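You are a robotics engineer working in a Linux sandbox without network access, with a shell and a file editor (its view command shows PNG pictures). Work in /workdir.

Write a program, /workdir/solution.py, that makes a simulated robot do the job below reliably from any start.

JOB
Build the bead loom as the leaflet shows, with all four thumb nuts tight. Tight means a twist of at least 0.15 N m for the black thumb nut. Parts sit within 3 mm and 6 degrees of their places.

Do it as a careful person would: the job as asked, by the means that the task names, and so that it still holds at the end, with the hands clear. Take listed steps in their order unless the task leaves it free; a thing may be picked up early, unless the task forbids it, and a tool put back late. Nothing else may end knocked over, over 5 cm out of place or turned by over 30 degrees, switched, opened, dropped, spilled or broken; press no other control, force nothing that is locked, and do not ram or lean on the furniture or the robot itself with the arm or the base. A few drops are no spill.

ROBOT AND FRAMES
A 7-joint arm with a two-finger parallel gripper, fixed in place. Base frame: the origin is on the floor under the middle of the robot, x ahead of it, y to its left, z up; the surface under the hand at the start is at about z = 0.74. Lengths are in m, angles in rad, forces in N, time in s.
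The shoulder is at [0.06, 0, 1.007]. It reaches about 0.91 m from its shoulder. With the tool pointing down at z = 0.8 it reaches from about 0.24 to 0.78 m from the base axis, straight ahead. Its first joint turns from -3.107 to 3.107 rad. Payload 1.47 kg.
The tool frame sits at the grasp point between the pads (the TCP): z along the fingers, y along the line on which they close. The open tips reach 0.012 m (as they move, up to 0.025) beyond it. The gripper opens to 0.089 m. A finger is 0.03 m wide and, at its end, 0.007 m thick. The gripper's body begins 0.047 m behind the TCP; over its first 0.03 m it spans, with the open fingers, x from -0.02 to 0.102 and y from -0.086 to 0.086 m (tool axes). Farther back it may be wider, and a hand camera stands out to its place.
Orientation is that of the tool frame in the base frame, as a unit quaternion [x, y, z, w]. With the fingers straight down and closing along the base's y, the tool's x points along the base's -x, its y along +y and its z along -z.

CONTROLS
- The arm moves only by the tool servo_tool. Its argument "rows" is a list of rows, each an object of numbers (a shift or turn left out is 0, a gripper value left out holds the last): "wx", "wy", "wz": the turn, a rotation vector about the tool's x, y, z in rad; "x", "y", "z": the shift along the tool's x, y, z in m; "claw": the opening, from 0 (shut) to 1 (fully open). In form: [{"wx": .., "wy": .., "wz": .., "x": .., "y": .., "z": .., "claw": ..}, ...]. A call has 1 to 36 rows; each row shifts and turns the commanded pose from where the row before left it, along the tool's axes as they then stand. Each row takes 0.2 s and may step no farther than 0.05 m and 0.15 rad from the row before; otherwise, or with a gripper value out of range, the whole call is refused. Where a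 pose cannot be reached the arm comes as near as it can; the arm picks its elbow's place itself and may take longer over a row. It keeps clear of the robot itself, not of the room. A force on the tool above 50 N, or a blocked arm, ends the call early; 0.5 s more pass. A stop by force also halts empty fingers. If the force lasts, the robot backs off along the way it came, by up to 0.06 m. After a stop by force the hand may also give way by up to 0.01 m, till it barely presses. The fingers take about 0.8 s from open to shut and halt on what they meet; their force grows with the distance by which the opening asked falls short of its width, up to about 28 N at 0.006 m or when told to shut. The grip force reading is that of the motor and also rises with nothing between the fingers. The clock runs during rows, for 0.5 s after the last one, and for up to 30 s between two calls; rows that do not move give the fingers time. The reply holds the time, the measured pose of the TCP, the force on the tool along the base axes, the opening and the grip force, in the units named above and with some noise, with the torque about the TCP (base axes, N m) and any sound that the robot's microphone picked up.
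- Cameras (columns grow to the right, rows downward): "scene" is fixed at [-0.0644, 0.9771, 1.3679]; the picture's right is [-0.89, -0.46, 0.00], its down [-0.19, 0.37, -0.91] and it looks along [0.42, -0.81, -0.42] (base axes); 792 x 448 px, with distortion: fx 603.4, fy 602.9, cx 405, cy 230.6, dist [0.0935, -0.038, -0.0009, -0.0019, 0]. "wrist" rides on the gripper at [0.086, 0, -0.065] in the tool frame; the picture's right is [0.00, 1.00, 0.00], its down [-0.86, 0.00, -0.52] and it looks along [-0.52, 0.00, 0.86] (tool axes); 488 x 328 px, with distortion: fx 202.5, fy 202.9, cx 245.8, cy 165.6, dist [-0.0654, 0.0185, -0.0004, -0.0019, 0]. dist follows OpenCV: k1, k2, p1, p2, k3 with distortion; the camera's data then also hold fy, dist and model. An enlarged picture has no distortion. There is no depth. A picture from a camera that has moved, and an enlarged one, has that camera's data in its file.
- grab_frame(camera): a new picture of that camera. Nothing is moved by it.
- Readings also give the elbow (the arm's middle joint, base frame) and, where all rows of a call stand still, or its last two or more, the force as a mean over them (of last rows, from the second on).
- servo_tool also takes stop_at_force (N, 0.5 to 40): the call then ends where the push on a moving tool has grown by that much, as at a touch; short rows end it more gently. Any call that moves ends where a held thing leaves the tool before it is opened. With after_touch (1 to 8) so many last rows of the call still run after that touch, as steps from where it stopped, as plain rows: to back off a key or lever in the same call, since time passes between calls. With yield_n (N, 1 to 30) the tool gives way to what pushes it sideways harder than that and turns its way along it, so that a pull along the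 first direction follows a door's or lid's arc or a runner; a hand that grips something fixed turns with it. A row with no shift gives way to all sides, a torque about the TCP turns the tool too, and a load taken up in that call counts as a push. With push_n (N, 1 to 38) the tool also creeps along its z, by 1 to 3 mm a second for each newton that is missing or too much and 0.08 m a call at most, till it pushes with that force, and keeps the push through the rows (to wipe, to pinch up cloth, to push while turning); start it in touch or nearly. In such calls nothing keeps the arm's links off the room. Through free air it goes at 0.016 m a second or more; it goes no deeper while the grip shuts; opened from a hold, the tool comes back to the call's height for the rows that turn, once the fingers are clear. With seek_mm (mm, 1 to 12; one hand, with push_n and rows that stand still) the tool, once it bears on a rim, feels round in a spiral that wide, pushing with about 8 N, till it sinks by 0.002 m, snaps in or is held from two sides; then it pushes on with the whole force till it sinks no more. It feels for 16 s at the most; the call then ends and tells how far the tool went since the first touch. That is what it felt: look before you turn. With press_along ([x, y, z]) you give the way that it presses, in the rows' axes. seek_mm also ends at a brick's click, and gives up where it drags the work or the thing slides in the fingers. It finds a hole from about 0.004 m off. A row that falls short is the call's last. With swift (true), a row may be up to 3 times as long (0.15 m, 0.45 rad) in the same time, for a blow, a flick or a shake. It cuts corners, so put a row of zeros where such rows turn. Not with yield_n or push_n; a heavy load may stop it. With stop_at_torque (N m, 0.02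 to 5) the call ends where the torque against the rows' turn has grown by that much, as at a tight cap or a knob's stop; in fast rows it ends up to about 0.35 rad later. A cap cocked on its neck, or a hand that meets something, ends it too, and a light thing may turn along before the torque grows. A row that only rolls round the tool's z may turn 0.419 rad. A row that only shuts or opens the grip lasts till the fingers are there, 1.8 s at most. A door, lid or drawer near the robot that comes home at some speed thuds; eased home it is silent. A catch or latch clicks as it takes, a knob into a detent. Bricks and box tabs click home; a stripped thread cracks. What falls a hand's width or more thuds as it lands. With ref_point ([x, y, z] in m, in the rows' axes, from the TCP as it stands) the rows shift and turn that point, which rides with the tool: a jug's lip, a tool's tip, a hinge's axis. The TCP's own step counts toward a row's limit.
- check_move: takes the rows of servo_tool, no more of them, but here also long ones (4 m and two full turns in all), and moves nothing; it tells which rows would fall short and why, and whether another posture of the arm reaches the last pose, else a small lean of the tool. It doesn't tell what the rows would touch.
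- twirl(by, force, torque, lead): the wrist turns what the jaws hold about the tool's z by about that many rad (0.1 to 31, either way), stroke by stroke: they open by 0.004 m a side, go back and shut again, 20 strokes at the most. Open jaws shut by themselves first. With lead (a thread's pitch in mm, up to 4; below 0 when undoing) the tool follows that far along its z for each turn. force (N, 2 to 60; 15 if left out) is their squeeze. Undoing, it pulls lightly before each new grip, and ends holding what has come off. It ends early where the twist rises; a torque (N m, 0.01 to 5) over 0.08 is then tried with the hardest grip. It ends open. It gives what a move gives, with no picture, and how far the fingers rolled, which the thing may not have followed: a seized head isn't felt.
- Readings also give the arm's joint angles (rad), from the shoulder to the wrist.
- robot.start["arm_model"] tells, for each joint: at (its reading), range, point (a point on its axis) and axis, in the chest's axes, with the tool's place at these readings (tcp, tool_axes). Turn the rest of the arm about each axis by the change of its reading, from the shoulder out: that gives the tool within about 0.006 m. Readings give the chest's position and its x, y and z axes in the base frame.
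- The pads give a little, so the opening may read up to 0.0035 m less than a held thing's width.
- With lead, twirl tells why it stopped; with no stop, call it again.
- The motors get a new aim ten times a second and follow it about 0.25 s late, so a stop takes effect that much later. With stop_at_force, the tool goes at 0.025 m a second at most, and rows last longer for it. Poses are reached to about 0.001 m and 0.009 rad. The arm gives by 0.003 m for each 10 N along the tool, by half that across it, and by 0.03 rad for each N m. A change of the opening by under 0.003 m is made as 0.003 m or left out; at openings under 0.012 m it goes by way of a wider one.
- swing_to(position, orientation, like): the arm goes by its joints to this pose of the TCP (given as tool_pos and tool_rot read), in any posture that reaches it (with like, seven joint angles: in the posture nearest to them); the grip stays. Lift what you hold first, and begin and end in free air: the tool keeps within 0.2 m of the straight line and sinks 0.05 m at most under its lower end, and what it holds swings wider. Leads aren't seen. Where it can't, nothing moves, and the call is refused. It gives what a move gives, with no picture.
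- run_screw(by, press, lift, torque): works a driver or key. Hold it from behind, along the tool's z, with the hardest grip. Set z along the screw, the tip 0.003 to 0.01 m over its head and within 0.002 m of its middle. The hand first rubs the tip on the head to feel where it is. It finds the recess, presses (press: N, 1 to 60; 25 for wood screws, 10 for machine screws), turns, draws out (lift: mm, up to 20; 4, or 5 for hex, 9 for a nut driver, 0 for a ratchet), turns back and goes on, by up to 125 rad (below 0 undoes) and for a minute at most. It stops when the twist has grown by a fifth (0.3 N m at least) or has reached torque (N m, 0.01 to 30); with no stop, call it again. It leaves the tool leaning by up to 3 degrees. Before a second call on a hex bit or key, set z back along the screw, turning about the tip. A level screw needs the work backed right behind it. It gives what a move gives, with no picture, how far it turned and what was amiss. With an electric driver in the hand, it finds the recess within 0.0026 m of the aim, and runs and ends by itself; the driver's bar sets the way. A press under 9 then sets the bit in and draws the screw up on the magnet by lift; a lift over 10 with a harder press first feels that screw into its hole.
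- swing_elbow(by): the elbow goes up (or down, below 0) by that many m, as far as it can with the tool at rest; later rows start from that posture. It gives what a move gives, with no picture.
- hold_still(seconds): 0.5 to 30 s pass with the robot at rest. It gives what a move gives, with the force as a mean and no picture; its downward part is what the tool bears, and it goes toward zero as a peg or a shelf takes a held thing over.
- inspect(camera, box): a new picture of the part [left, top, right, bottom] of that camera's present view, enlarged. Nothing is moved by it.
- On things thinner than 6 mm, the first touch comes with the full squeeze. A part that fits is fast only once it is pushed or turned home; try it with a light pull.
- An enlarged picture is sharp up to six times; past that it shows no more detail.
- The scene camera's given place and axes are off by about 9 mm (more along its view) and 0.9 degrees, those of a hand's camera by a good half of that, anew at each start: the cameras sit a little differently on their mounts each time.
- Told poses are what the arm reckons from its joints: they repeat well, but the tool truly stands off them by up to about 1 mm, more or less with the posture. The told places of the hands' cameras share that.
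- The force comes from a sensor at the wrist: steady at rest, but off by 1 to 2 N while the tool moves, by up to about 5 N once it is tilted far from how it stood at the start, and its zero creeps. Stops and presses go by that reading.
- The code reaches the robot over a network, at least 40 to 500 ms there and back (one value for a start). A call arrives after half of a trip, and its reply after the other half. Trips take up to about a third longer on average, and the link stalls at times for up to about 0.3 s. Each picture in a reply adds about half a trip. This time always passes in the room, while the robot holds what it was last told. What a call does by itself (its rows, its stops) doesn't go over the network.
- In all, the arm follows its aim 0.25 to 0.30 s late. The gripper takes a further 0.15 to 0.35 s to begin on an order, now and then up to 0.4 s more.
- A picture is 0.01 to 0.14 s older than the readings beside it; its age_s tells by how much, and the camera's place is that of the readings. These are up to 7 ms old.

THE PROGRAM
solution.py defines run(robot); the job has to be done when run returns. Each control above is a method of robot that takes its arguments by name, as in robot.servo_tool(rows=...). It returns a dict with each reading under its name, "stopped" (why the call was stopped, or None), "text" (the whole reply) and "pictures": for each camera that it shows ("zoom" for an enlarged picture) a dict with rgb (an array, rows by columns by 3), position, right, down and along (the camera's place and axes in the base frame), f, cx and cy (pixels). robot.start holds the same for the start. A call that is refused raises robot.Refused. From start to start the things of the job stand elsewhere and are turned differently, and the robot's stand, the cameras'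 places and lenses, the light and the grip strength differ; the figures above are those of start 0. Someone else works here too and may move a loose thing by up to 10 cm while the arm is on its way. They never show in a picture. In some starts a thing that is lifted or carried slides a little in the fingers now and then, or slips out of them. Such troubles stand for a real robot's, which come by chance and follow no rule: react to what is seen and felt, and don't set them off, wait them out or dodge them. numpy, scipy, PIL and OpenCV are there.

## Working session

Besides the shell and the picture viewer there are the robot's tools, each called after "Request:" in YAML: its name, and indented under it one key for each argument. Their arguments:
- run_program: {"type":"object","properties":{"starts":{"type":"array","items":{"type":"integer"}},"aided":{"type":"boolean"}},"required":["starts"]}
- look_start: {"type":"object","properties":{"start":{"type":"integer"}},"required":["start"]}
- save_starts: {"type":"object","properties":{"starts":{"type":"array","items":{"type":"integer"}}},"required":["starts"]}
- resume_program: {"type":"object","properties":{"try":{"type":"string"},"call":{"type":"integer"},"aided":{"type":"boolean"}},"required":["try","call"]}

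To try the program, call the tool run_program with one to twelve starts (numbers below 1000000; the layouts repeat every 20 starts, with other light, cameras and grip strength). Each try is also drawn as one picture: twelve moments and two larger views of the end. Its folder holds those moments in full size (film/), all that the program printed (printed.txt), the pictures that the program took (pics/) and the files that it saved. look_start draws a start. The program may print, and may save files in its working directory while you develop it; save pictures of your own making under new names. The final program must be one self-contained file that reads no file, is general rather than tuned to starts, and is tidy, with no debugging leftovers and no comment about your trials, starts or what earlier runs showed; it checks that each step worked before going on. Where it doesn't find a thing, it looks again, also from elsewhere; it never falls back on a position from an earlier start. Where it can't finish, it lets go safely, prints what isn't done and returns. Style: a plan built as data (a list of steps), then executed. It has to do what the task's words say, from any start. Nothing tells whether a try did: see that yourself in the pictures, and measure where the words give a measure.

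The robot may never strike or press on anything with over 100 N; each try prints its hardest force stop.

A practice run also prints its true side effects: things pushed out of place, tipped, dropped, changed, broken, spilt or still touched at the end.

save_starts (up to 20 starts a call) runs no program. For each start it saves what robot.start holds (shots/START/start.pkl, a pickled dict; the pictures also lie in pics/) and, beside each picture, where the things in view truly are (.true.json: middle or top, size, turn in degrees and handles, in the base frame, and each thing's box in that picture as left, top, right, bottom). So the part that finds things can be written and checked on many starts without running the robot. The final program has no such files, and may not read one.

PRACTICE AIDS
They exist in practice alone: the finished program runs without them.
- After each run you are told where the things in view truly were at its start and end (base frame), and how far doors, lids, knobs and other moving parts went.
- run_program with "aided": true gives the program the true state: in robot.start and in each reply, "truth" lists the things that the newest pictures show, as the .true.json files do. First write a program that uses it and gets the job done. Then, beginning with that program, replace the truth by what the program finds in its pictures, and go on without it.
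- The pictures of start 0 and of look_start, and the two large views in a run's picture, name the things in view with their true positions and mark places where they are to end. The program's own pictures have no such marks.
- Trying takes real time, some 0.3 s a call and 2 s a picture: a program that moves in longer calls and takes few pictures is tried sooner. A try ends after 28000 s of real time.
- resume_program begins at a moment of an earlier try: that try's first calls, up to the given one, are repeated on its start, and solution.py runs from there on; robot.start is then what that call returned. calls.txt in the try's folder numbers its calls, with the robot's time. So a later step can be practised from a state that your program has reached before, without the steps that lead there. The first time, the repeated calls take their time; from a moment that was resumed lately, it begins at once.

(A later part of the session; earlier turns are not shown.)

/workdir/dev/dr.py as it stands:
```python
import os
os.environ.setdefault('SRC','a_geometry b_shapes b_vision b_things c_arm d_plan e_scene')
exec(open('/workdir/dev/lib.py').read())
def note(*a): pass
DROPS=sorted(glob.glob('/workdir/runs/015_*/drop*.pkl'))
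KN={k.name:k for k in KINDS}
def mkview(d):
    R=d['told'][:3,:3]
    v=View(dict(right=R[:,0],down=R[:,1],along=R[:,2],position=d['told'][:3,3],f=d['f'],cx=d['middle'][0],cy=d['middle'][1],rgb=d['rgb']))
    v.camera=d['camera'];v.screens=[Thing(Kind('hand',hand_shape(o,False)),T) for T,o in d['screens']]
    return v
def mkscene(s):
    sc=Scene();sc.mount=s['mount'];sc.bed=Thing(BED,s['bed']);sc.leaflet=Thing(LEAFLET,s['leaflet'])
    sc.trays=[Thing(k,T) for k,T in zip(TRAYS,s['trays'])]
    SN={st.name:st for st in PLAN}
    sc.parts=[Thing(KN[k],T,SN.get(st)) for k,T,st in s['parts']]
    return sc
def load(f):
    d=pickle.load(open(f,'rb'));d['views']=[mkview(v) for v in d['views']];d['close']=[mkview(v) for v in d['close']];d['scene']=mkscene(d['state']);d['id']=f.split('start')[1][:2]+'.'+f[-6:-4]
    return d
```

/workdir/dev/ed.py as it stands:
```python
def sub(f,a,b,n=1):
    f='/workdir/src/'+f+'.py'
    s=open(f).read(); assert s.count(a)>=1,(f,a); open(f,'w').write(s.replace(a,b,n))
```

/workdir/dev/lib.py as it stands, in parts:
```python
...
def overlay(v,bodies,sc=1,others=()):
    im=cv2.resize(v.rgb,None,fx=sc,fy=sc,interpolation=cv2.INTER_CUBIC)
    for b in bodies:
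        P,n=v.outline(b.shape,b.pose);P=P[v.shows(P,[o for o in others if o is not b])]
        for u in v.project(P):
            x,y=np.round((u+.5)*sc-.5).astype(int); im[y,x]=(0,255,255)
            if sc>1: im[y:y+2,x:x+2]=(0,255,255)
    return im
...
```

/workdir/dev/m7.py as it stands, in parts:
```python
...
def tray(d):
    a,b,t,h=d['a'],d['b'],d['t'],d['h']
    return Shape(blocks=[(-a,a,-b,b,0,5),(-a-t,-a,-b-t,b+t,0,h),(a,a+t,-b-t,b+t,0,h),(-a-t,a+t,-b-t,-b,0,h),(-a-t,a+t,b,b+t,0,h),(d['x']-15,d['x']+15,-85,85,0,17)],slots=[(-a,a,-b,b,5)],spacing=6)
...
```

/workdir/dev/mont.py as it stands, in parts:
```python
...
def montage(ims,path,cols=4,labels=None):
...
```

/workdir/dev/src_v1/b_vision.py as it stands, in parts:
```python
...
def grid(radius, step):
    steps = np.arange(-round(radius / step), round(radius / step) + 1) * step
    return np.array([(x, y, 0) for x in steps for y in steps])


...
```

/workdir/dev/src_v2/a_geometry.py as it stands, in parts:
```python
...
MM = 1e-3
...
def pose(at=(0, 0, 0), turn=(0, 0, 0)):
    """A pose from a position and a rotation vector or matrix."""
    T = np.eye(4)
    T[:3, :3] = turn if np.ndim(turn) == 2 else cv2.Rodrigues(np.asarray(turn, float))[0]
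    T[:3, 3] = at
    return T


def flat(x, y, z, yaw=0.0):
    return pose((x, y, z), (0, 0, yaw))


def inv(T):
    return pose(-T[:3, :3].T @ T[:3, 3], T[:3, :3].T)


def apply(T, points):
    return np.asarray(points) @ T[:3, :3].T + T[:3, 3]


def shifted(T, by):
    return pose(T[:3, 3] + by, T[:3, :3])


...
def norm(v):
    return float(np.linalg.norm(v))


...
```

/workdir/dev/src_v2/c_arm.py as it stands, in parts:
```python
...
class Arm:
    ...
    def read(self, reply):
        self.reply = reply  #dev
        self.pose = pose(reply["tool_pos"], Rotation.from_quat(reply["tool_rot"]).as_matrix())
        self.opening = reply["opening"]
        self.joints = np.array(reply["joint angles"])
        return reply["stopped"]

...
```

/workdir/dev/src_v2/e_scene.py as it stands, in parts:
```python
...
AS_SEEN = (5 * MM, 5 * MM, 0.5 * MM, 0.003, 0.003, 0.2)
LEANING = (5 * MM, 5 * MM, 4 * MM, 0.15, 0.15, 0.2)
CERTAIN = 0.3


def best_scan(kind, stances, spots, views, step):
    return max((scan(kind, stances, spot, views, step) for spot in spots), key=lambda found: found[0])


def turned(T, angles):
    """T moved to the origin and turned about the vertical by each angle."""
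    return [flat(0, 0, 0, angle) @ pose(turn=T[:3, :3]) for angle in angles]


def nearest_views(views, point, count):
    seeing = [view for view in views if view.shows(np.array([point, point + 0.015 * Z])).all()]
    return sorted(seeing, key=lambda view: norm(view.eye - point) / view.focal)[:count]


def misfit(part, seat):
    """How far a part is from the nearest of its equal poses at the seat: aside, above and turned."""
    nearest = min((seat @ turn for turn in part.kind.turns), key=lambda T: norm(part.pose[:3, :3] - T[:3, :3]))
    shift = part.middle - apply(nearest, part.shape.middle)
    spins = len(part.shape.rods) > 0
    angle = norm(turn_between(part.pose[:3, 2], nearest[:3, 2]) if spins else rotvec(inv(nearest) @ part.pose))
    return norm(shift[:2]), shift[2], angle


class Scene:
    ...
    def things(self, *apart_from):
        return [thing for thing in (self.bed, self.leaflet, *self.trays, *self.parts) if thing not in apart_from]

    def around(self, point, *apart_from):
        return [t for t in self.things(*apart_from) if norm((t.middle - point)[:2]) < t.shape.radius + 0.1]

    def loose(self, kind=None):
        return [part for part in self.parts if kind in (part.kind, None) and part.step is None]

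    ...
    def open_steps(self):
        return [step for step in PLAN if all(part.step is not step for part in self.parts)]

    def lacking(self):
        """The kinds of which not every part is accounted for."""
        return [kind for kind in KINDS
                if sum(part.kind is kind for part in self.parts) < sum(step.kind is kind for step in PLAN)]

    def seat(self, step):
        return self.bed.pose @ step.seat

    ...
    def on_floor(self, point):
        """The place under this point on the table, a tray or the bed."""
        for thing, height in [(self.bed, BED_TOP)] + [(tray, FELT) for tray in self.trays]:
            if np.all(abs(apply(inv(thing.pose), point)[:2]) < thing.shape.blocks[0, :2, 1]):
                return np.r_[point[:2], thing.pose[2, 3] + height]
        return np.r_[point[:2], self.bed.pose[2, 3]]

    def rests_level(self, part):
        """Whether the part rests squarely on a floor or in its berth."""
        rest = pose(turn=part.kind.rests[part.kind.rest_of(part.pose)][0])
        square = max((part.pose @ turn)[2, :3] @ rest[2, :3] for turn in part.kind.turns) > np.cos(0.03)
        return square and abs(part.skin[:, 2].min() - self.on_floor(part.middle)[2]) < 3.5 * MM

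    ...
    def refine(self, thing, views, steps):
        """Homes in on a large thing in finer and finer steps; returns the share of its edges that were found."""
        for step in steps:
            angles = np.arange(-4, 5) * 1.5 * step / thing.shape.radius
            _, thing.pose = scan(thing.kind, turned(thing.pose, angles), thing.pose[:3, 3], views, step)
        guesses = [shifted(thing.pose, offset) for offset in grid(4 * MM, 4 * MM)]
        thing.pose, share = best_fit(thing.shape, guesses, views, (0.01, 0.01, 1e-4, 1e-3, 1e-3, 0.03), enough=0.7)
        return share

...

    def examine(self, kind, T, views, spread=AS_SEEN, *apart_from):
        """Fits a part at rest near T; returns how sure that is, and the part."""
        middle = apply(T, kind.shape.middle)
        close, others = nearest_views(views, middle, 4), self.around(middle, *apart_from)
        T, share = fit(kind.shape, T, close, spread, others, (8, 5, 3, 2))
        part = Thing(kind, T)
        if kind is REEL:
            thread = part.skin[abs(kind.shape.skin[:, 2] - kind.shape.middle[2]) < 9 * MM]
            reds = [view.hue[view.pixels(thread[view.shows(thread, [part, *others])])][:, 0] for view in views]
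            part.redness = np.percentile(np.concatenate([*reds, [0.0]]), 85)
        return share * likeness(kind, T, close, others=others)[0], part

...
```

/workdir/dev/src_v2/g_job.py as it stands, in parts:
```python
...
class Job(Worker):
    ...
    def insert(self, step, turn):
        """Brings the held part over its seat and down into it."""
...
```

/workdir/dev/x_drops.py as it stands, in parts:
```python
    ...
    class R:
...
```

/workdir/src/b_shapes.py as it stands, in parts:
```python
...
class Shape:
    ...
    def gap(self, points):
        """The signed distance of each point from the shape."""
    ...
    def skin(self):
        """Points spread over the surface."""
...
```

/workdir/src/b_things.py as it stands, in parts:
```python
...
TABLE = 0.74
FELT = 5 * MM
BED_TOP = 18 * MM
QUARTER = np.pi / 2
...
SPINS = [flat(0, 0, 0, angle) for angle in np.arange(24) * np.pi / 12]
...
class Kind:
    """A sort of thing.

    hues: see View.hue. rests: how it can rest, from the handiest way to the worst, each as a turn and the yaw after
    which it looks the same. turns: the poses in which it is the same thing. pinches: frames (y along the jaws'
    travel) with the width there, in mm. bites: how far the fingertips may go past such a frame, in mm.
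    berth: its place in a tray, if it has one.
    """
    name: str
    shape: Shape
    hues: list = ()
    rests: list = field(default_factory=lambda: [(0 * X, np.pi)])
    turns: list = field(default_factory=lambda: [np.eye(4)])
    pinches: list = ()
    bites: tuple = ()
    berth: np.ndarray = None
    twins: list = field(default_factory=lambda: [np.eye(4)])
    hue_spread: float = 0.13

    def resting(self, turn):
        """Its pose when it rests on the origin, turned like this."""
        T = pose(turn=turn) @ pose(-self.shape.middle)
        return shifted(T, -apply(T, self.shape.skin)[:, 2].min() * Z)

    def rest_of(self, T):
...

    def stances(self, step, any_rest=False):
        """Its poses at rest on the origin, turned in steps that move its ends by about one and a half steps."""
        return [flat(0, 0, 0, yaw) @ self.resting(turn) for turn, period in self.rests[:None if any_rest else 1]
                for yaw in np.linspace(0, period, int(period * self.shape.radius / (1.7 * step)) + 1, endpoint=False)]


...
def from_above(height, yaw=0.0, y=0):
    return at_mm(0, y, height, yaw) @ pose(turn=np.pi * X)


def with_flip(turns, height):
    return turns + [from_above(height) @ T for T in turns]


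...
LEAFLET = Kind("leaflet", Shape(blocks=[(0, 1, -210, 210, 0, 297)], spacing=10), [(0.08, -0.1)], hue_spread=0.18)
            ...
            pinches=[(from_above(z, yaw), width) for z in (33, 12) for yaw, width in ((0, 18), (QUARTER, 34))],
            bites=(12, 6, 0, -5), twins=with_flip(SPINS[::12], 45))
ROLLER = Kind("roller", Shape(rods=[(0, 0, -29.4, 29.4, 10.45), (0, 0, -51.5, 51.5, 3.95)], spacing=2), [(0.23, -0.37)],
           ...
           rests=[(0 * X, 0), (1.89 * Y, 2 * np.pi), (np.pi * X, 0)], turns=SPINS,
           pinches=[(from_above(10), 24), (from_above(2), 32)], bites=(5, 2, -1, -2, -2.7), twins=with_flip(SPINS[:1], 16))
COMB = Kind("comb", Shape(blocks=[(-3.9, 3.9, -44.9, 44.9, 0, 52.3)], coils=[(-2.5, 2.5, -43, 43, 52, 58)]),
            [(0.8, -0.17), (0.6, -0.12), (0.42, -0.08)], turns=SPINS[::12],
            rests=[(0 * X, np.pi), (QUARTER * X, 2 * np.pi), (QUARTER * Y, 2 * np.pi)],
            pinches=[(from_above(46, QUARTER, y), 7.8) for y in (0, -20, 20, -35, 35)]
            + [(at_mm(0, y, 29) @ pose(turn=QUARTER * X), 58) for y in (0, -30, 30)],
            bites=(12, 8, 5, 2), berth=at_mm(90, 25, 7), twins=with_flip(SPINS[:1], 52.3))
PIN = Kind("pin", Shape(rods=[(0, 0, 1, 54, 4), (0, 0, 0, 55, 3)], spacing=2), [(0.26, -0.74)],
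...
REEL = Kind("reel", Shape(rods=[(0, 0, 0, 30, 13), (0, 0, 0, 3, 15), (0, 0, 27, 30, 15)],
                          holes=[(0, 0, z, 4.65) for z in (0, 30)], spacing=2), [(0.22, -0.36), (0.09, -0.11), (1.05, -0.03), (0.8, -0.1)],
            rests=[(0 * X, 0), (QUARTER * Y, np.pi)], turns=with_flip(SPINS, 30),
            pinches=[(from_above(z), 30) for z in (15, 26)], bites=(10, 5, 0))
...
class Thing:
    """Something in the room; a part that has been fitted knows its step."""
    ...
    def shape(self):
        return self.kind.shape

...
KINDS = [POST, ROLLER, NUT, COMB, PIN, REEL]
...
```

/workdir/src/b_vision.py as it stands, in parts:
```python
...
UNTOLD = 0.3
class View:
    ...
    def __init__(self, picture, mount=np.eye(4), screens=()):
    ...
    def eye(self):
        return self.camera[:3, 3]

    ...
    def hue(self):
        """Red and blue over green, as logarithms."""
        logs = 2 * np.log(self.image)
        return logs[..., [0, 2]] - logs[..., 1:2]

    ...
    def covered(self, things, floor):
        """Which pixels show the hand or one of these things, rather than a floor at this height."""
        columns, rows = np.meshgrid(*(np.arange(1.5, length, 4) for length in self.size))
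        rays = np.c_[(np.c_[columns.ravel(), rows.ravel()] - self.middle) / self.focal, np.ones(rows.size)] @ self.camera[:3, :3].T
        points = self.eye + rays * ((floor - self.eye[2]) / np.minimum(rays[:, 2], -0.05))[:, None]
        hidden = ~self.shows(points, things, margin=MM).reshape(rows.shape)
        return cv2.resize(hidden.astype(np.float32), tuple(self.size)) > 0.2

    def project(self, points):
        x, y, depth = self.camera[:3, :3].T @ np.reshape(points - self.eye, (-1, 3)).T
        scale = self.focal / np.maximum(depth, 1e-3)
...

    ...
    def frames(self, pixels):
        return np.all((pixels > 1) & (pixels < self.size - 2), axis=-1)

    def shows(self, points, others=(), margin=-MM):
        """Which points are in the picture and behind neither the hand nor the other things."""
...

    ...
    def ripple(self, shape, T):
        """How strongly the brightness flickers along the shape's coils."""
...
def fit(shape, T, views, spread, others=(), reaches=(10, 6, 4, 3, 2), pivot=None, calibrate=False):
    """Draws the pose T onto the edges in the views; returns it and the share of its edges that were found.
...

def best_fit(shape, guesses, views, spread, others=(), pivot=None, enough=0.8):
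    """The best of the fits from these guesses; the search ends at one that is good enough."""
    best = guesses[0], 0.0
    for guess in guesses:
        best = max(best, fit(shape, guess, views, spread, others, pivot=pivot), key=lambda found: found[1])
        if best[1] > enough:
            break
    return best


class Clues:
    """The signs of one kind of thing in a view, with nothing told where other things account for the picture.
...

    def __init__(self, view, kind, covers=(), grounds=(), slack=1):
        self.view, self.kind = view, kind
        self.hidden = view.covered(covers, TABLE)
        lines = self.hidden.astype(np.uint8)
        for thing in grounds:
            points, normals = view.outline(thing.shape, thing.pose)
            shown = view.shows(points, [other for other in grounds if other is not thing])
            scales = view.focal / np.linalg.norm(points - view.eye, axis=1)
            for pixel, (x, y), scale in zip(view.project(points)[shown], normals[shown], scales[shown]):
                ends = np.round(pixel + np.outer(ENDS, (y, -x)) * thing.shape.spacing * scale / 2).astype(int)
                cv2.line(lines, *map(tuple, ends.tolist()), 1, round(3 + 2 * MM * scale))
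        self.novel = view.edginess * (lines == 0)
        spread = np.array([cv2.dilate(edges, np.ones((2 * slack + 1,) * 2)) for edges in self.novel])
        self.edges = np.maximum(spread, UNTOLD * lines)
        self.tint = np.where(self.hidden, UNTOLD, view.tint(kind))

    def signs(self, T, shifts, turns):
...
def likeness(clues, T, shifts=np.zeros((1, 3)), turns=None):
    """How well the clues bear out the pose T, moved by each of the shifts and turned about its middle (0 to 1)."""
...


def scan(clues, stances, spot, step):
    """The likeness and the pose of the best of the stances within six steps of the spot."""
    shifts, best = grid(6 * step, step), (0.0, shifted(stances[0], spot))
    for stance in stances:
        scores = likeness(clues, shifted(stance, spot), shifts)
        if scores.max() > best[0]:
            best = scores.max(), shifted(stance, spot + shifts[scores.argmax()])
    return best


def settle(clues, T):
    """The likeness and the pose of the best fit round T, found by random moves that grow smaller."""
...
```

```bash
cd /workdir; cat > /tmp/e.py <<'E'
exec(open('/workdir/dev/ed.py').read())
s=open('/workdir/src/b_vision.py').read()
s=s.replace("def __init__(self, view, kind, covers=(), grounds=(), slack=1):","def __init__(self, view, kind, covers=(), grounds=()):")
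s=s.replace("""        self.hidden = view.covered(covers, TABLE)
""","""        self.scale = view.focal * -view.camera[2, 2] / (view.eye[2] - TABLE)
        self.hidden = view.covered(covers, TABLE)
""")
s=s.replace("""        spread = np.array([cv2.dilate(edges, np.ones((2 * slack + 1,) * 2)) for edges in self.novel])
        self.edges = np.maximum(spread, UNTOLD * lines)
        self.tint = np.where(self.hidden, UNTOLD, view.tint(kind))
""","""        slack = np.ones((2 * max(1, round(MM * self.scale)) + 1,) * 2)
        self.edges = np.maximum([cv2.dilate(edges, slack) for edges in self.novel], np.float32(UNTOLD) * lines)
        self.tint = np.where(self.hidden, UNTOLD, view.tint(kind)).astype(np.float32)

    def heat(self, points):
        \"\"\"How thick edges and the right hue lie round each point, whatever the thing's pose; nan where it is not seen.\"\"\"
        tint, radius = self.tint * ~self.hidden, 0.45 * self.kind.shape.radius * self.scale
        edges = self.novel.max(0) * cv2.dilate(cv2.GaussianBlur(tint, (0, 0), 1.5), np.ones((7, 7)))
        heat = cv2.GaussianBlur(edges, (0, 0), radius) ** 0.5 * cv2.GaussianBlur(tint, (0, 0), radius / 2) ** 0.2
        pixels = self.view.pixels(points)
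        return np.where(self.view.frames(self.view.project(points)) & ~self.hidden[pixels], heat[pixels], np.nan)
""")
s=s.replace('''def scan(clues''','''def hot_spots(clues, points, count):
    """The points round which the clues lie thickest in all views, well apart."""
    heats = np.array([clue.heat(points) for clue in clues])
    heat = np.nansum(heats, axis=0) / (np.isfinite(heats).sum(0) + 0.5)
    spots = []
    while len(spots) < count and heat.max() > 0:
        spots.append(points[heat.argmax()])
        heat[np.linalg.norm((points - spots[-1])[:, :2], axis=1) < 0.022] = 0
    return spots


def scan(clues''')
s=s.replace('''def best_fit(''','''def refit(kind, T, views, spread, others, twins, bias=0.0):
    """The best fit of a part or of one of these twins, which must be better by the bias, and its share of edges."""
    def merit(found):
        return found[1] + np.mean([view.ripple(kind.shape, found[0]) for view in views]) / 2

    own, *rivals = (fit(kind.shape, T @ twin, views, spread, others, (8, 5, 3, 2)) for twin in [np.eye(4), *twins])
    return max([own] + [rival for rival in rivals if merit(rival) > merit(own) + bias], key=merit)


def best_fit(''')
open('/workdir/src/b_vision.py','w').write(s)
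sub('b_things','twins: list = field(default_factory=lambda: [np.eye(4)])','twins: list = ()')
sub('b_things','twins=with_flip(SPINS[::12], 45))','twins=with_flip(SPINS[::12], 45)[1:])')
sub('b_things','twins=with_flip(SPINS[:1], 16))','twins=[from_above(16)])')
sub('b_things','twins=with_flip(SPINS[:1], 52.3))','twins=[from_above(52.3)])')
sub('b_things','''(QUARTER * Y, 2 * np.pi)],
            pinches=[(from_above(46''','''(QUARTER * Y, 2 * np.pi), (np.pi * X, np.pi)],
            pinches=[(from_above(46''')
sub('b_things','''    def stances(self, step, any_rest=False):
        """Its poses at rest on the origin, turned in steps that move its ends by about one and a half steps."""
        return [flat(0, 0, 0, yaw) @ self.resting(turn) for turn, period in self.rests[:None if any_rest else 1]
                for yaw''','''    def stances(self, step, rest=0):
        """Its poses in one rest on the origin, turned in steps that move its ends by about one and a half steps."""
        turn, period = self.rests[rest]
        return [flat(0, 0, 0, yaw) @ self.resting(turn)
                for yaw''')
sub('b_things','''    berth: its place in a tray, if it has one.''','''    berth: its place in a tray, if it has one. twins: the poses in which it is easily mistaken for itself.''')

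s=open('/workdir/src/e_scene.py').read()
s=s.replace('''CERTAIN = 0.3


def best_scan(kind, stances, spots, views, step):
    return max((scan(kind, stances, spot, views, step) for spot in spots), key=lambda found: found[0])
''','''LIKELY = 0.2


def best_of(scored):
    return max(scored, key=lambda entry: entry[0])


def best_scan(kind, stances, spots, views, step):
    clues = [Clues(view, kind) for view in views]
    return best_of(scan(clues, stances, spot, step) for spot in spots)
''')
s=s.replace('''def misfit(''','''def nearest_clues(clues, point, count):
    views = nearest_views([clue.view for clue in clues], point, count)
    return [clue for clue in clues if clue.view in views]


def misfit(''')
s=s.replace('''        """The place under this point on the table, a tray or the bed."""
        for thing, height in [(self.bed, BED_TOP)] + [(tray, FELT) for tray in self.trays]:
            if np.all(abs(apply(inv(thing.pose), point)[:2]) < thing.shape.blocks[0, :2, 1]):
                return np.r_[point[:2], thing.pose[2, 3] + height]
        return np.r_[point[:2], self.bed.pose[2, 3]]
''','''        """The place under this point on the table, a tray or the bed."""
        height = 0.0
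        for thing in (self.bed, *self.trays):
            low, high = thing.shape.blocks.transpose(2, 0, 1)
            local = apply(inv(thing.pose), point)[:2]
            height = high[np.all((low[:, :2] < local) & (local < high[:, :2]), axis=1), 2].max(initial=height)
        return np.r_[point[:2], self.bed.pose[2, 3] + height]
''')
s=s.replace("_, thing.pose = scan(thing.kind, turned(thing.pose, angles), thing.pose[:3, 3], views, step)","_, thing.pose = best_scan(thing.kind, turned(thing.pose, angles), [thing.pose[:3, 3]], views, step)")
a=s.index('    def examine(self')
s=s[:a]+'''    def clues(self, kind, views, *apart_from):
        covers = [self.leaflet, *(part for part in self.parts if part not in apart_from)]
        return [Clues(view, kind, covers, [self.bed, *self.trays]) for view in views]

    def examine(self, clues, T, spread, bias=0.0, part=None):
        """Fits a part near T, or a twin that is better by the bias; returns how sure that is, and the part."""
        kind = clues[0].kind
        middle = apply(T, kind.shape.middle)
        close, others = nearest_clues(clues, middle, 4), self.around(middle, part)
        if not close:
            return 0.0, Thing(kind, T)
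        T, share = refit(kind, T, [clue.view for clue in close], spread, others, kind.twins, bias)
        seen = Thing(kind, T)
        if kind is REEL:
            thread = seen.skin[abs(kind.shape.skin[:, 2] - kind.shape.middle[2]) < 9 * MM]
            reds = [c.view.hue[c.view.pixels(thread[c.view.shows(thread, [seen, *others])])][:, 0] for c in clues]
            seen.redness = np.percentile(np.concatenate([*reds, [0.0]]), 85)
        return share * likeness(close, T)[0], seen

    def follow_part(self, part, views):
        """Measures a loose part anew, within about a centimetre of where it was; returns how sure that is."""
        spread = AS_SEEN if self.rests_level(part) else LEANING
        clues = self.clues(part.kind, nearest_views(views, part.middle, 3), part)
        score, seen = self.examine(clues, part.pose, np.divide(spread, 3), 0.08, part)
        _, T = scan(clues, turned(part.pose, np.arange(-3, 4) * 0.1), part.pose[:3, 3], 1.5 * MM)
        moved = self.examine(clues, T, spread, 0.08, part)
        if moved[0] > score + 0.06:
            score, seen = moved
        if score > LIKELY:
            part.pose = seen.pose
        return score

    def drop_missing(self, views):
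        """Forgets the loose parts that the views don't bear out."""
        for part in self.loose():
            if len(nearest_views(views, part.middle, 2)) == 2 and self.follow_part(part, views) < LIKELY:
                note("gone", part.kind.name, part.middle)  #dev
                self.parts.remove(part)

    def adopt(self, found, least):
        """Adds the missing parts among those found, the surest first."""
        for score, part in sorted(found, key=lambda entry: -entry[0]):
            inside = apply(part.pose, part.shape.core)
            taken = any(other.shape.gap(apply(inv(other.pose), inside)).min() < -MM for other in self.parts)
            if score > least and not taken and part.kind in self.lacking():
                note("  adopt", part.kind.name, score, part.middle * 1000, "up", part.pose[2, :3], "red", part.redness)  #dev
                self.parts.append(part)

    def floors(self, spot):
        """The places on the floors round a spot, one for each height that they have."""
        heights = {round(z / (3 * MM)): z for _, _, z in map(self.on_floor, spot + grid(0.018, 0.009))}
        return [np.r_[spot[:2], z] for z in heights.values()]

    def find_laid_out(self, views):
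        """Finds the parts that stand ready on the floors and in their berths."""
        found = []
        for kind in KINDS:
            clues, stances = self.clues(kind, views), kind.stances(3 * MM)
            if kind.berth is not None:
                found += [self.examine(clues, tray.pose @ kind.berth, AS_SEEN, np.inf) for tray in self.trays]
                continue
            for spot in hot_spots(clues, self.area(0.008) + 0.02 * Z, 40):
                close = nearest_clues(clues, spot, 2)
                score, T = best_of(scan(close, stances, floor, 3 * MM) for floor in self.floors(spot)) if close else (0, None)
                twins = [twin for twin in [np.eye(4), *kind.twins] if twin[2, 2] > 0 and score > 0.3]
                found += [self.examine(clues, T @ twin, AS_SEEN, np.inf) for twin in twins]
        self.adopt(found, LIKELY)

    def guesses(self, clues, spot):
        """Poses in which a part may lie round a spot, level and leaning, each with its likeness and spread."""
        kind, level = clues[0].kind, []
        for rest in range(len(kind.rests)):
            stances, floors = kind.stances(3 * MM, rest), self.floors(spot)
            perch = spot - apply(stances[0], kind.shape.middle)
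            floors += [perch] * int(perch[2] > max(floor[2] for floor in floors) + 6 * MM)
            level += [scan(clues, stances, floor, 3 * MM) for floor in floors]
        level += [(likeness(clues, T)[0], T) for T in self.niches(kind) if norm((apply(T, kind.shape.middle) - spot)[:2]) < 0.03]
        level = sorted(level, key=lambda guess: -guess[0])[:4]
        return [(*guess, AS_SEEN) for guess in level] + [(*settle(clues, T), LEANING) for _, T in level]

    def niches(self, kind):
        """The poses of a part that sticks in its berth or in an open seat, or is caught above that."""
        seats = [shifted(self.seat(step), height * MM * Z) for step in self.open_steps() if step.kind is kind
                 for height in {0, step.thread, *step.rims}]
        return seats + [tray.pose @ kind.berth for tray in self.trays if kind.berth is not None]

    def suspects(self, kind, views, area):
        """Where in the area the views seem to show a part of this kind, the likeliest first."""
        clues = self.clues(kind, views)
        points = np.vstack([area + height * Z for height in (0.008, 0.022, 0.036, 0.05, 0.07)])
        found = []
        for spot in hot_spots(clues, points, 12):
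            close = nearest_clues(clues, spot, 3)
            if close:
                found.append(self.examine(clues, *best_of(self.guesses(close, spot))[1:]))
        found += [self.examine(clues, T, AS_SEEN) for T in self.niches(kind)]
        return sorted(found, key=lambda entry: -entry[0])

    def identify(self, suspect, views):
        """The surest fit of a suspected part in close views, and how sure it is; a level rest is favoured."""
        clues = self.clues(suspect.kind, views)
        guesses = self.guesses(clues, suspect.middle) + [(0, suspect.pose, LEANING)]
        found = [(self.examine(clues, T, spread), spread) for _, T, spread in guesses]
        return best_of((score * (1.0 if spread is AS_SEEN else 0.92), part) for (score, part), spread in found)
'''
open('/workdir/src/e_scene.py','w').write(s)
E
python /tmp/e.py
cat > dev/d8.py <<'E'
exec(open('/workdir/dev/dr.py').read())
from multiprocessing import Pool
REF=pickle.load(open('/workdir/dev/dropref.pkl','rb'))
ONLY=sys.argv[1:] 
def one(fs):
    extra=[];R={}
    for f in fs:
        d=load(f);sc=d['scene'];kind=KN[d['kind']];sc.parts+=extra
        if d['id'] not in REF: continue
        t0=time.time();th=Thing(kind,REF[d['id']]);extra.append(th)
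        if ONLY and d['id'] not in ONLY and kind.name[:4] not in ONLY: continue
        area=sc.area(.008,.1);area=area[np.linalg.norm((area-d['near'])[:,:2],axis=1)<.22]
        S=sc.suspects(kind,d['views'],area);t1=time.time()
        U=[]
        for s,p in S:
            if all(norm((p.middle-q.middle)[:2])>.02 for _,q in U): U.append((s,p))
        rank=next((i for i,(s,p) in enumerate(U) if norm((p.middle-th.middle)[:2])<.025),-1)
        s,p=sc.identify(U[rank][1],d['close']) if rank>=0 else (0,th);t2=time.time()
        m=misfit(p,th.pose);R[d['id']]=p.pose
        sc.parts.append(th);fake=Thing(kind,shifted(th.pose,np.array([.05,0,0])));fs_,_=sc.identify(fake,d['close'])
        print(d['id'],kind.name[:5],'rank',rank,'s1 %.2f'%U[rank][0],'false %.2f'%max(s for i,(s,_) in enumerate(U) if i!=rank),'| s2 %.2f false %.2f'%(s,fs_),'vs ref %.1f %.1f %.0f'%(m[0]/MM,m[1]/MM,np.degrees(m[2])),'vs truth',np.round((p.middle-d['truth']['centre'])/MM,1),'%.0fs %.0fs'%(t1-t0,t2-t1),flush=True)
    return R
groups={}
for f in DROPS: groups.setdefault(os.path.dirname(f),[]).append(f)
with Pool(2) as p: RR=p.map(one,list(groups.values()),1)
if not ONLY: pickle.dump({k:v for R in RR for k,v in R.items()},open('/workdir/dev/dropfound.pkl','wb'))
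E
export OMP_NUM_THREADS=1 OPENBLAS_NUM_THREADS=1; time python dev/d8.py > /tmp/o.txt;  sort -k2,2 -k1,1 /tmp/o.txt
```

```text
60.10 comb rank 0 s1 0.52 false 0.16 | s2 0.59 false 0.12 vs ref 0.0 -0.0 0 vs truth [-0.6  0.9  0.1] 12s 2s
60.11 comb rank 0 s1 0.32 false 0.13 | s2 0.38 false 0.11 vs ref 0.2 1.6 1 vs truth [-0.1 -0.   3.2] 12s 1s
61.10 comb rank 0 s1 0.61 false 0.17 | s2 0.58 false 0.07 vs ref 0.0 -0.0 0 vs truth [ 0.1 -0.9 -0.4] 12s 2s
61.11 comb rank 0 s1 0.57 false 0.15 | s2 0.52 false 0.04 vs ref 0.0 0.0 0 vs truth [ 0.8 -1.1  0.1] 10s 1s
62.11 comb rank 0 s1 0.57 false 0.10 | s2 0.60 false 0.03 vs ref 0.0 -0.0 1 vs truth [1.  1.2 0.2] 8s 1s
63.10 comb rank 0 s1 0.79 false 0.12 | s2 0.78 false 0.10 vs ref 0.0 0.0 0 vs truth [ 1.3  0.9 -0.1] 10s 1s
63.11 comb rank 0 s1 0.39 false 0.17 | s2 0.47 false 0.15 vs ref 0.0 -0.7 0 vs truth [0.7 0.3 0.1] 13s 2s
64.10 comb rank 0 s1 0.52 false 0.16 | s2 0.58 false 0.14 vs ref 0.1 -0.2 0 vs truth [-0.3 -0.5  0.4] 12s 2s
65.11 comb rank 0 s1 0.72 false 0.16 | s2 0.64 false 0.13 vs ref 0.0 0.0 0 vs truth [-0.5 -0.9  0.1] 14s 2s
66.10 comb rank 0 s1 0.66 false 0.16 | s2 0.62 false 0.10 vs ref 0.0 -0.0 0 vs truth [-0.1 -1.6  0.6] 13s 2s
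66.11 comb rank 0 s1 0.52 false 0.15 | s2 0.52 false 0.03 vs ref 0.0 0.1 1 vs truth [0.6 0.  0.1] 8s 1s
67.10 comb rank 0 s1 0.44 false 0.19 | s2 0.56 false 0.10 vs ref 0.0 -0.3 0 vs truth [-0.7 -1.1  0.3] 10s 1s
67.11 comb rank 0 s1 0.47 false 0.07 | s2 0.51 false 0.04 vs ref 0.0 -0.2 0 vs truth [-0.4 -0.7  0.2] 10s 1s
68.10 comb rank 0 s1 0.29 false 0.25 | s2 0.34 false 0.13 vs ref 0.2 -1.1 0 vs truth [-1.3 -0.1  0.2] 13s 2s
68.11 comb rank 0 s1 0.71 false 0.19 | s2 0.66 false 0.10 vs ref 0.0 -0.2 1 vs truth [-0.8 -0.5  0.1] 7s 1s
69.10 comb rank 0 s1 0.58 false 0.17 | s2 0.62 false 0.04 vs ref 0.0 0.0 0 vs truth [-0.2  0.9 -1.1] 11s 1s
70.10 comb rank 0 s1 0.60 false 0.18 | s2 0.61 false 0.06 vs ref 0.0 -0.0 0 vs truth [-2.   0.1 -0.8] 12s 2s
70.11 comb rank 0 s1 0.34 false 0.05 | s2 0.37 false 0.05 vs ref 0.0 0.0 0 vs truth [-1.9 -0.3 -1.3] 8s 1s
60.13 pin rank 0 s1 0.47 false 0.09 | s2 0.45 false 0.00 vs ref 0.1 -0.4 1 vs truth [-0.2  0.6  0.7] 2s 0s
61.13 pin rank 0 s1 0.34 false 0.01 | s2 0.41 false 0.03 vs ref 0.0 -0.2 0 vs truth [ 0.2 -1.3 -0.3] 2s 1s
62.12 pin rank 0 s1 0.44 false 0.15 | s2 0.55 false 0.01 vs ref 0.1 1.6 5 vs truth [0.4 1.1 0.6] 2s 0s
62.13 pin rank 0 s1 0.30 false 0.15 | s2 0.28 false 0.05 vs ref 0.1 0.2 1 vs truth [1.4 1.  0.5] 2s 1s
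63.12 pin rank 0 s1 0.44 false 0.06 | s2 0.38 false 0.09 vs ref 0.2 -0.7 1 vs truth [0.7 0.  0.5] 2s 1s
63.13 pin rank 0 s1 0.44 false 0.10 | s2 0.31 false 0.15 vs ref 3.9 -1.9 8 vs truth [ 1.1 -0.2  0.6] 2s 1s
64.13 pin rank 0 s1 0.38 false 0.14 | s2 0.59 false 0.05 vs ref 0.1 -0.3 0 vs truth [ 0.4 -0.   0.1] 2s 0s
65.12 pin rank 0 s1 0.43 false 0.11 | s2 0.52 false 0.06 vs ref 0.0 -0.0 0 vs truth [-0.5 -0.9  0.1] 2s 0s
65.13 pin rank 0 s1 0.52 false 0.13 | s2 0.48 false 0.03 vs ref 0.0 -0.3 1 vs truth [-0.3 -1.   0.1] 2s 0s
66.12 pin rank 0 s1 0.30 false 0.14 | s2 0.38 false 0.07 vs ref 0.1 -0.3 1 vs truth [ 1.2 -0.7  0.5] 2s 1s
66.13 pin rank 0 s1 0.28 false 0.07 | s2 0.23 false 0.06 vs ref 0.1 -0.2 0 vs truth [ 0.5 -0.2  1. ] 2s 1s
67.12 pin rank 1 s1 0.23 false 0.34 | s2 0.34 false 0.10 vs ref 1.7 -2.1 4 vs truth [-0.9 -0.9  0.3] 2s 1s
67.13 pin rank 0 s1 0.40 false 0.18 | s2 0.46 false 0.11 vs ref 0.0 -0.1 0 vs truth [-1.3 -0.9 -0.2] 2s 0s
68.12 pin rank 0 s1 0.30 false 0.05 | s2 0.38 false 0.09 vs ref 0.1 -0.2 1 vs truth [-0.5 -0.6  1.3] 2s 1s
68.13 pin rank -1 s1 0.00 false 0.09 | s2 0.00 false 0.04 vs ref 0.0 0.0 0 vs truth [-6.  -4.8 -1.4] 1s 0s
70.12 pin rank 0 s1 0.30 false 0.07 | s2 0.34 false 0.09 vs ref 0.1 0.0 0 vs truth [-1.  -0.4  0.7] 2s 1s
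70.13 pin rank 0 s1 0.35 false 0.05 | s2 0.40 false 0.06 vs ref 0.0 0.0 0 vs truth [-1.7 -0.5 -0.1] 2s 1s
67.00 post rank 0 s1 0.57 false 0.15 | s2 0.66 false 0.08 vs ref 0.0 0.0 1 vs truth [-1.2 -0.9 -0.2] 12s 3s
67.01 post rank 0 s1 0.46 false 0.11 | s2 0.51 false 0.08 vs ref 0.1 -0.0 0 vs truth [-0.4 -0.3 -0.3] 15s 3s
67.02 post rank 1 s1 0.28 false 0.32 | s2 0.35 false 0.07 vs ref 0.1 -0.0 0 vs truth [-0.6 -0.   0.1] 15s 2s
67.03 post rank 0 s1 0.63 false 0.44 | s2 0.68 false 0.01 vs ref 0.0 -0.1 0 vs truth [-0.8 -0.6 -0.3] 13s 2s
70.00 post rank 0 s1 0.63 false 0.20 | s2 0.65 false 0.02 vs ref 0.1 -0.1 1 vs truth [-2.5 -0.6 -0.3] 12s 2s
70.01 post rank 0 s1 0.70 false 0.20 | s2 0.60 false 0.06 vs ref 0.0 -0.1 0 vs truth [-2.   0.1 -0. ] 12s 2s
70.02 post rank 0 s1 0.60 false 0.30 | s2 0.57 false 0.05 vs ref 0.0 -0.0 0 vs truth [-1.8 -1.4  0.2] 11s 2s
70.03 post rank 0 s1 0.70 false 0.19 | s2 0.66 false 0.11 vs ref 0.0 -0.0 0 vs truth [-1.4 -1.  -0.1] 8s 2s
60.14 reel rank 0 s1 0.53 false 0.08 | s2 0.49 false 0.03 vs ref 0.0 -0.0 0 vs truth [-0.7 -0.1  0.6] 2s 1s
60.15 reel rank 0 s1 0.37 false 0.35 | s2 0.43 false 0.05 vs ref 0.0 -0.0 0 vs truth [-0.3 -0.2  0.5] 1s 0s
61.14 reel rank 0 s1 0.53 false 0.36 | s2 0.49 false 0.06 vs ref 0.0 -0.0 0 vs truth [-0.1 -0.9 -0.3] 2s 1s
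61.15 reel rank 0 s1 0.48 false 0.37 | s2 0.57 false 0.06 vs ref 0.0 -0.0 0 vs truth [ 0.5 -0.7  0.2] 2s 1s
62.14 reel rank 0 s1 0.48 false 0.28 | s2 0.47 false 0.03 vs ref 0.0 -0.1 0 vs truth [0.6 0.4 0.5] 2s 1s
62.15 reel rank 0 s1 0.76 false 0.38 | s2 0.72 false 0.09 vs ref 0.1 -0.6 0 vs truth [1.5 1.1 0.6] 2s 0s
63.14 reel rank 0 s1 0.44 false 0.10 | s2 0.53 false 0.05 vs ref 0.8 1.3 7 vs truth [1.2 0.8 0.4] 2s 1s
63.15 reel rank 0 s1 0.54 false 0.23 | s2 0.51 false 0.06 vs ref 0.0 -0.0 0 vs truth [0.6 0.2 0.2] 2s 1s
64.14 reel rank 0 s1 0.54 false 0.09 | s2 0.64 false 0.04 vs ref 0.0 0.0 0 vs truth [-0.1  0.2  0.5] 2s 0s
65.15 reel rank 0 s1 0.83 false 0.46 | s2 0.77 false 0.07 vs ref 0.0 -1.0 0 vs truth [-0.8 -1.   0.4] 2s 0s
66.14 reel rank 0 s1 0.36 false 0.11 | s2 0.52 false 0.08 vs ref 0.0 -0.0 0 vs truth [ 0.6 -0.5  1. ] 2s 1s
66.15 reel rank 0 s1 0.73 false 0.09 | s2 0.60 false 0.06 vs ref 0.0 -0.2 0 vs truth [-0.6 -2.   1. ] 2s 0s
67.14 reel rank 0 s1 0.48 false 0.15 | s2 0.55 false 0.01 vs ref 0.0 0.0 0 vs truth [-0.8 -0.   0.6] 2s 0s
67.15 reel rank 1 s1 0.43 false 0.54 | s2 0.58 false 0.04 vs ref 0.0 0.0 0 vs truth [-0.4 -0.9  0.5] 2s 0s
68.14 reel rank 0 s1 0.47 false 0.44 | s2 0.45 false 0.02 vs ref 1.3 0.1 5 vs truth [-0.8 -0.8  0.6] 2s 1s
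68.15 reel rank 0 s1 0.49 false 0.19 | s2 0.52 false 0.08 vs ref 0.0 0.0 0 vs truth [-0.2 -0.4  0.6] 2s 1s
69.14 reel rank 0 s1 0.64 false 0.18 | s2 0.58 false 0.04 vs ref 0.0 -0.0 0 vs truth [1.  0.2 0.4] 2s 1s
70.14 reel rank 0 s1 0.46 false 0.18 | s2 0.52 false 0.06 vs ref 0.0 -0.1 0 vs truth [-1.6 -0.8 -0.2] 2s 0s
70.15 reel rank 0 s1 0.45 false 0.28 | s2 0.63 false 0.02 vs ref 0.0 -0.0 0 vs truth [-2.1 -0.5  0.2] 2s 0s
67.04 rolle rank 0 s1 0.54 false 0.16 | s2 0.54 false 0.05 vs ref 0.2 -0.7 1 vs truth [-0.6 -0.  -0.6] 2s 1s
67.05 rolle rank 0 s1 0.69 false 0.19 | s2 0.63 false 0.06 vs ref 0.0 -0.1 1 vs truth [-0.5 -1.  -0.6] 3s 0s
69.04 rolle rank 0 s1 0.71 false 0.13 | s2 0.63 false 0.04 vs ref 0.0 -0.0 0 vs truth [ 0.8  1.1 -0.3] 2s 0s
69.05 rolle rank 0 s1 0.53 false 0.11 | s2 0.49 false 0.04 vs ref 0.0 0.0 0 vs truth [ 0.3  0.4 -0.5] 3s 0s
70.04 rolle rank 0 s1 0.69 false 0.22 | s2 0.53 false 0.06 vs ref 0.0 -0.0 0 vs truth [-1.9 -0.1  0.2] 4s 1s
70.05 rolle rank 0 s1 0.67 false 0.18 | s2 0.63 false 0.03 vs ref 0.0 -0.1 0 vs truth [-0.8 -1.2 -0.7] 3s 0s
60.06 thumb rank 0 s1 0.51 false 0.15 | s2 0.54 false 0.02 vs ref 0.0 -0.0 0 vs truth [0.  1.  0.8] 3s 1s
60.07 thumb rank 0 s1 0.32 false 0.06 | s2 0.36 false 0.07 vs ref 0.0 -0.1 0 vs truth [-0.   0.3  0.4] 3s 1s
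60.08 thumb rank 0 s1 0.58 false 0.08 | s2 0.65 false 0.02 vs ref 0.0 -0.1 0 vs truth [ 0.1 -0.1  0.9] 2s 1s
61.06 thumb rank 0 s1 0.30 false 0.25 | s2 0.38 false 0.07 vs ref 0.1 -0.1 1 vs truth [ 0.1 -0.5 -0.4] 2s 1s
61.07 thumb rank 0 s1 0.41 false 0.14 | s2 0.45 false 0.03 vs ref 0.0 -0.0 0 vs truth [ 0.1 -0.6 -0.4] 3s 1s
61.09 thumb rank 1 s1 0.42 false 0.61 | s2 0.47 false 0.06 vs ref 0.1 0.0 0 vs truth [-0.3 -0.8  0.1] 3s 1s
64.06 thumb rank 0 s1 0.62 false 0.18 | s2 0.63 false 0.10 vs ref 0.0 -0.0 1 vs truth [-0.6  0.   0.1] 3s 1s
64.07 thumb rank 0 s1 0.57 false 0.12 | s2 0.63 false 0.03 vs ref 0.0 -0.1 0 vs truth [-0.2  0.4  0.2] 2s 1s
64.09 thumb rank 1 s1 0.67 false 0.67 | s2 0.60 false 0.03 vs ref 0.0 -0.1 0 vs truth [-1.  -0.5  0.2] 3s 1s
65.06 thumb rank 0 s1 0.66 false 0.25 | s2 0.62 false 0.04 vs ref 0.0 -0.0 1 vs truth [ 0.3 -0.8  0.2] 2s 1s
65.07 thumb rank 0 s1 0.68 false 0.19 | s2 0.72 false 0.06 vs ref 0.0 -0.0 1 vs truth [-0.2 -0.4  0.2] 3s 1s
65.08 thumb rank 0 s1 0.62 false 0.42 | s2 0.63 false 0.01 vs ref 0.0 -0.0 0 vs truth [ 0.2 -0.8  0.3] 3s 1s
67.07 thumb rank 0 s1 0.68 false 0.14 | s2 0.65 false 0.03 vs ref 0.0 -0.0 0 vs truth [-0.6 -0.5  0.1] 3s 1s
68.06 thumb rank 0 s1 0.58 false 0.28 | s2 0.59 false 0.05 vs ref 0.0 -0.0 0 vs truth [-0.8 -1.2  0.1] 3s 1s
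68.08 thumb rank 0 s1 0.50 false 0.13 | s2 0.57 false 0.11 vs ref 0.1 -0.1 1 vs truth [-0.4 -0.6  0.3] 3s 1s
68.09 thumb rank 0 s1 0.67 false 0.15 | s2 0.65 false 0.09 vs ref 0.0 -0.0 0 vs truth [-0.3 -0.7  0.3] 2s 1s
69.06 thumb rank 0 s1 0.50 false 0.26 | s2 0.49 false 0.06 vs ref 0.0 0.0 0 vs truth [ 0.8  0.6 -0.1] 2s 1s
69.07 thumb rank 0 s1 0.70 false 0.22 | s2 0.69 false 0.08 vs ref 0.0 -0.0 1 vs truth [0.3 0.5 0.3] 2s 1s
69.08 thumb rank 0 s1 0.55 false 0.38 | s2 0.59 false 0.02 vs ref 0.1 0.0 1 vs truth [0.3 0.7 0.2] 2s 1s
70.07 thumb rank 0 s1 0.61 false 0.45 | s2 0.67 false 0.07 vs ref 0.0 -0.1 0 vs truth [-2.3 -0.3 -0.3] 3s 1s
real	5m37.118s
user	9m42.912s
sys	0m2.535s
```

```bash
cd /workdir; cat > /tmp/e.py <<'E'
exec(open('/workdir/dev/ed.py').read())
sub('e_scene','''        covers = [self.leaflet, *(part for part in self.parts if part not in apart_from)]
        return [Clues(view, kind, covers, [self.bed, *self.trays]) for view in views]''','''        known = self.things(*apart_from)
        covers = [thing for thing in known if thing.kind in (kind, LEAFLET)]
        return [Clues(view, kind, covers, [thing for thing in known if thing not in covers]) for view in views]''')
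sub('b_vision','''            shown = view.shows(points, [other for other in grounds if other is not thing])
''','''            shown = view.frames(view.project(points))
''')
s=open('/workdir/dev/d8.py').read()
s=s.replace("        m=misfit(","""        fl=max((u for i,u in enumerate(U) if i!=rank),key=lambda u:u[0])
        if fl[0]>.3:
            v=nearest_views(d['views'],fl[1].middle,1)[0];u=v.project(fl[1].middle).astype(int)
            im=np.pad(overlay(v,[fl[1]],2),((120,120),(120,120),(0,0)))[2*u[1]:2*u[1]+240,2*u[0]:2*u[0]+240];cv2.imwrite('/tmp/false_%s_%s_%.2f.png'%(d['id'],kind.name[:4],fl[0]),im[...,::-1])
        m=misfit(""")
open('/workdir/dev/d8.py','w').write(s)
E
python /tmp/e.py; cp /tmp/o.txt /tmp/o_old.txt; rm -f /tmp/false_*
export OMP_NUM_THREADS=1 OPENBLAS_NUM_THREADS=1; time python dev/d8.py pin reel thum roll 67.02 67.03 70.02 68.10 60.11 70.11 > /tmp/o.txt
python - <<'E'
import re,glob,cv2,sys,numpy as np
sys.path.insert(0,'/workdir/dev');from mont import montage
def rd(f): return {l.split()[0]:l for l in open(f)}
a,b=rd('/tmp/o_old.txt'),rd('/tmp/o.txt')
num=lambda l:[float(x) for x in re.findall(r'(?:rank|s1|false|s2) (-?[\d.]+)',l)]
A=np.array([num(a[k]) for k in b]);B=np.array([num(b[k]) for k in b]);print(A.mean(0),B.mean(0))
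for k in sorted(b):
    x=num(b[k])
    if x[0]!=0 or x[3]<.36 or x[4]>.15: print(num(a[k]),b[k].strip())
F=sorted(glob.glob('/tmp/false_*'));montage([cv2.imread(f)[...,::-1].copy() for f in F],'/workdir/pics/c.png',6,[f[11:-4] for f in F])
E
```

```text
[0.05882353 0.49073529 0.21176471 0.51161765 0.05573529] [0.07352941 0.49455882 0.20794118 0.51735294 0.05352941]
[1.0, 0.42, 0.61, 0.47, 0.06] 61.09 thumb rank 1 s1 0.42 false 0.61 | s2 0.47 false 0.04 vs ref 0.1 0.0 0 vs truth [-0.3 -0.8  0.1] 3s 1s
[0.0, 0.3, 0.15, 0.28, 0.05] 62.13 pin rank 0 s1 0.30 false 0.15 | s2 0.28 false 0.05 vs ref 0.1 0.2 1 vs truth [1.4 1.  0.5] 1s 1s
[0.0, 0.44, 0.1, 0.31, 0.15] 63.13 pin rank 0 s1 0.44 false 0.05 | s2 0.31 false 0.15 vs ref 3.9 -1.9 8 vs truth [ 1.1 -0.2  0.6] 1s 1s
[1.0, 0.67, 0.67, 0.6, 0.03] 64.09 thumb rank 1 s1 0.67 false 0.67 | s2 0.60 false 0.03 vs ref 0.0 -0.1 0 vs truth [-1.  -0.5  0.2] 3s 1s
[0.0, 0.28, 0.07, 0.23, 0.06] 66.13 pin rank 0 s1 0.33 false 0.07 | s2 0.22 false 0.02 vs ref 0.1 -0.2 0 vs truth [ 0.5 -0.2  1. ] 2s 0s
[1.0, 0.28, 0.32, 0.35, 0.07] 67.02 post rank 1 s1 0.28 false 0.32 | s2 0.35 false 0.07 vs ref 0.1 -0.0 0 vs truth [-0.6 -0.   0.1] 15s 2s
[1.0, 0.23, 0.34, 0.34, 0.1] 67.12 pin rank 1 s1 0.15 false 0.20 | s2 0.34 false 0.10 vs ref 1.6 -2.1 4 vs truth [-0.9 -0.9  0.3] 2s 0s
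[1.0, 0.43, 0.54, 0.58, 0.04] 67.15 reel rank 1 s1 0.43 false 0.54 | s2 0.58 false 0.04 vs ref 0.0 0.0 0 vs truth [-0.4 -0.9  0.5] 2s 0s
[0.0, 0.29, 0.25, 0.34, 0.13] 68.10 comb rank 0 s1 0.29 false 0.23 | s2 0.34 false 0.09 vs ref 0.2 -1.1 0 vs truth [-1.3 -0.1  0.2] 13s 2s
[0.0, 0.3, 0.05, 0.38, 0.09] 68.12 pin rank 0 s1 0.27 false 0.06 | s2 0.35 false 0.09 vs ref 0.2 0.3 6 vs truth [-0.7 -0.8  1.9] 2s 0s
[0.0, 0.3, 0.07, 0.34, 0.09] 70.12 pin rank 0 s1 0.30 false 0.07 | s2 0.34 false 0.09 vs ref 0.1 0.0 0 vs truth [-1.  -0.4  0.7] 2s 1s
real	2m52.687s
user	4m50.467s
sys	0m1.982s
```

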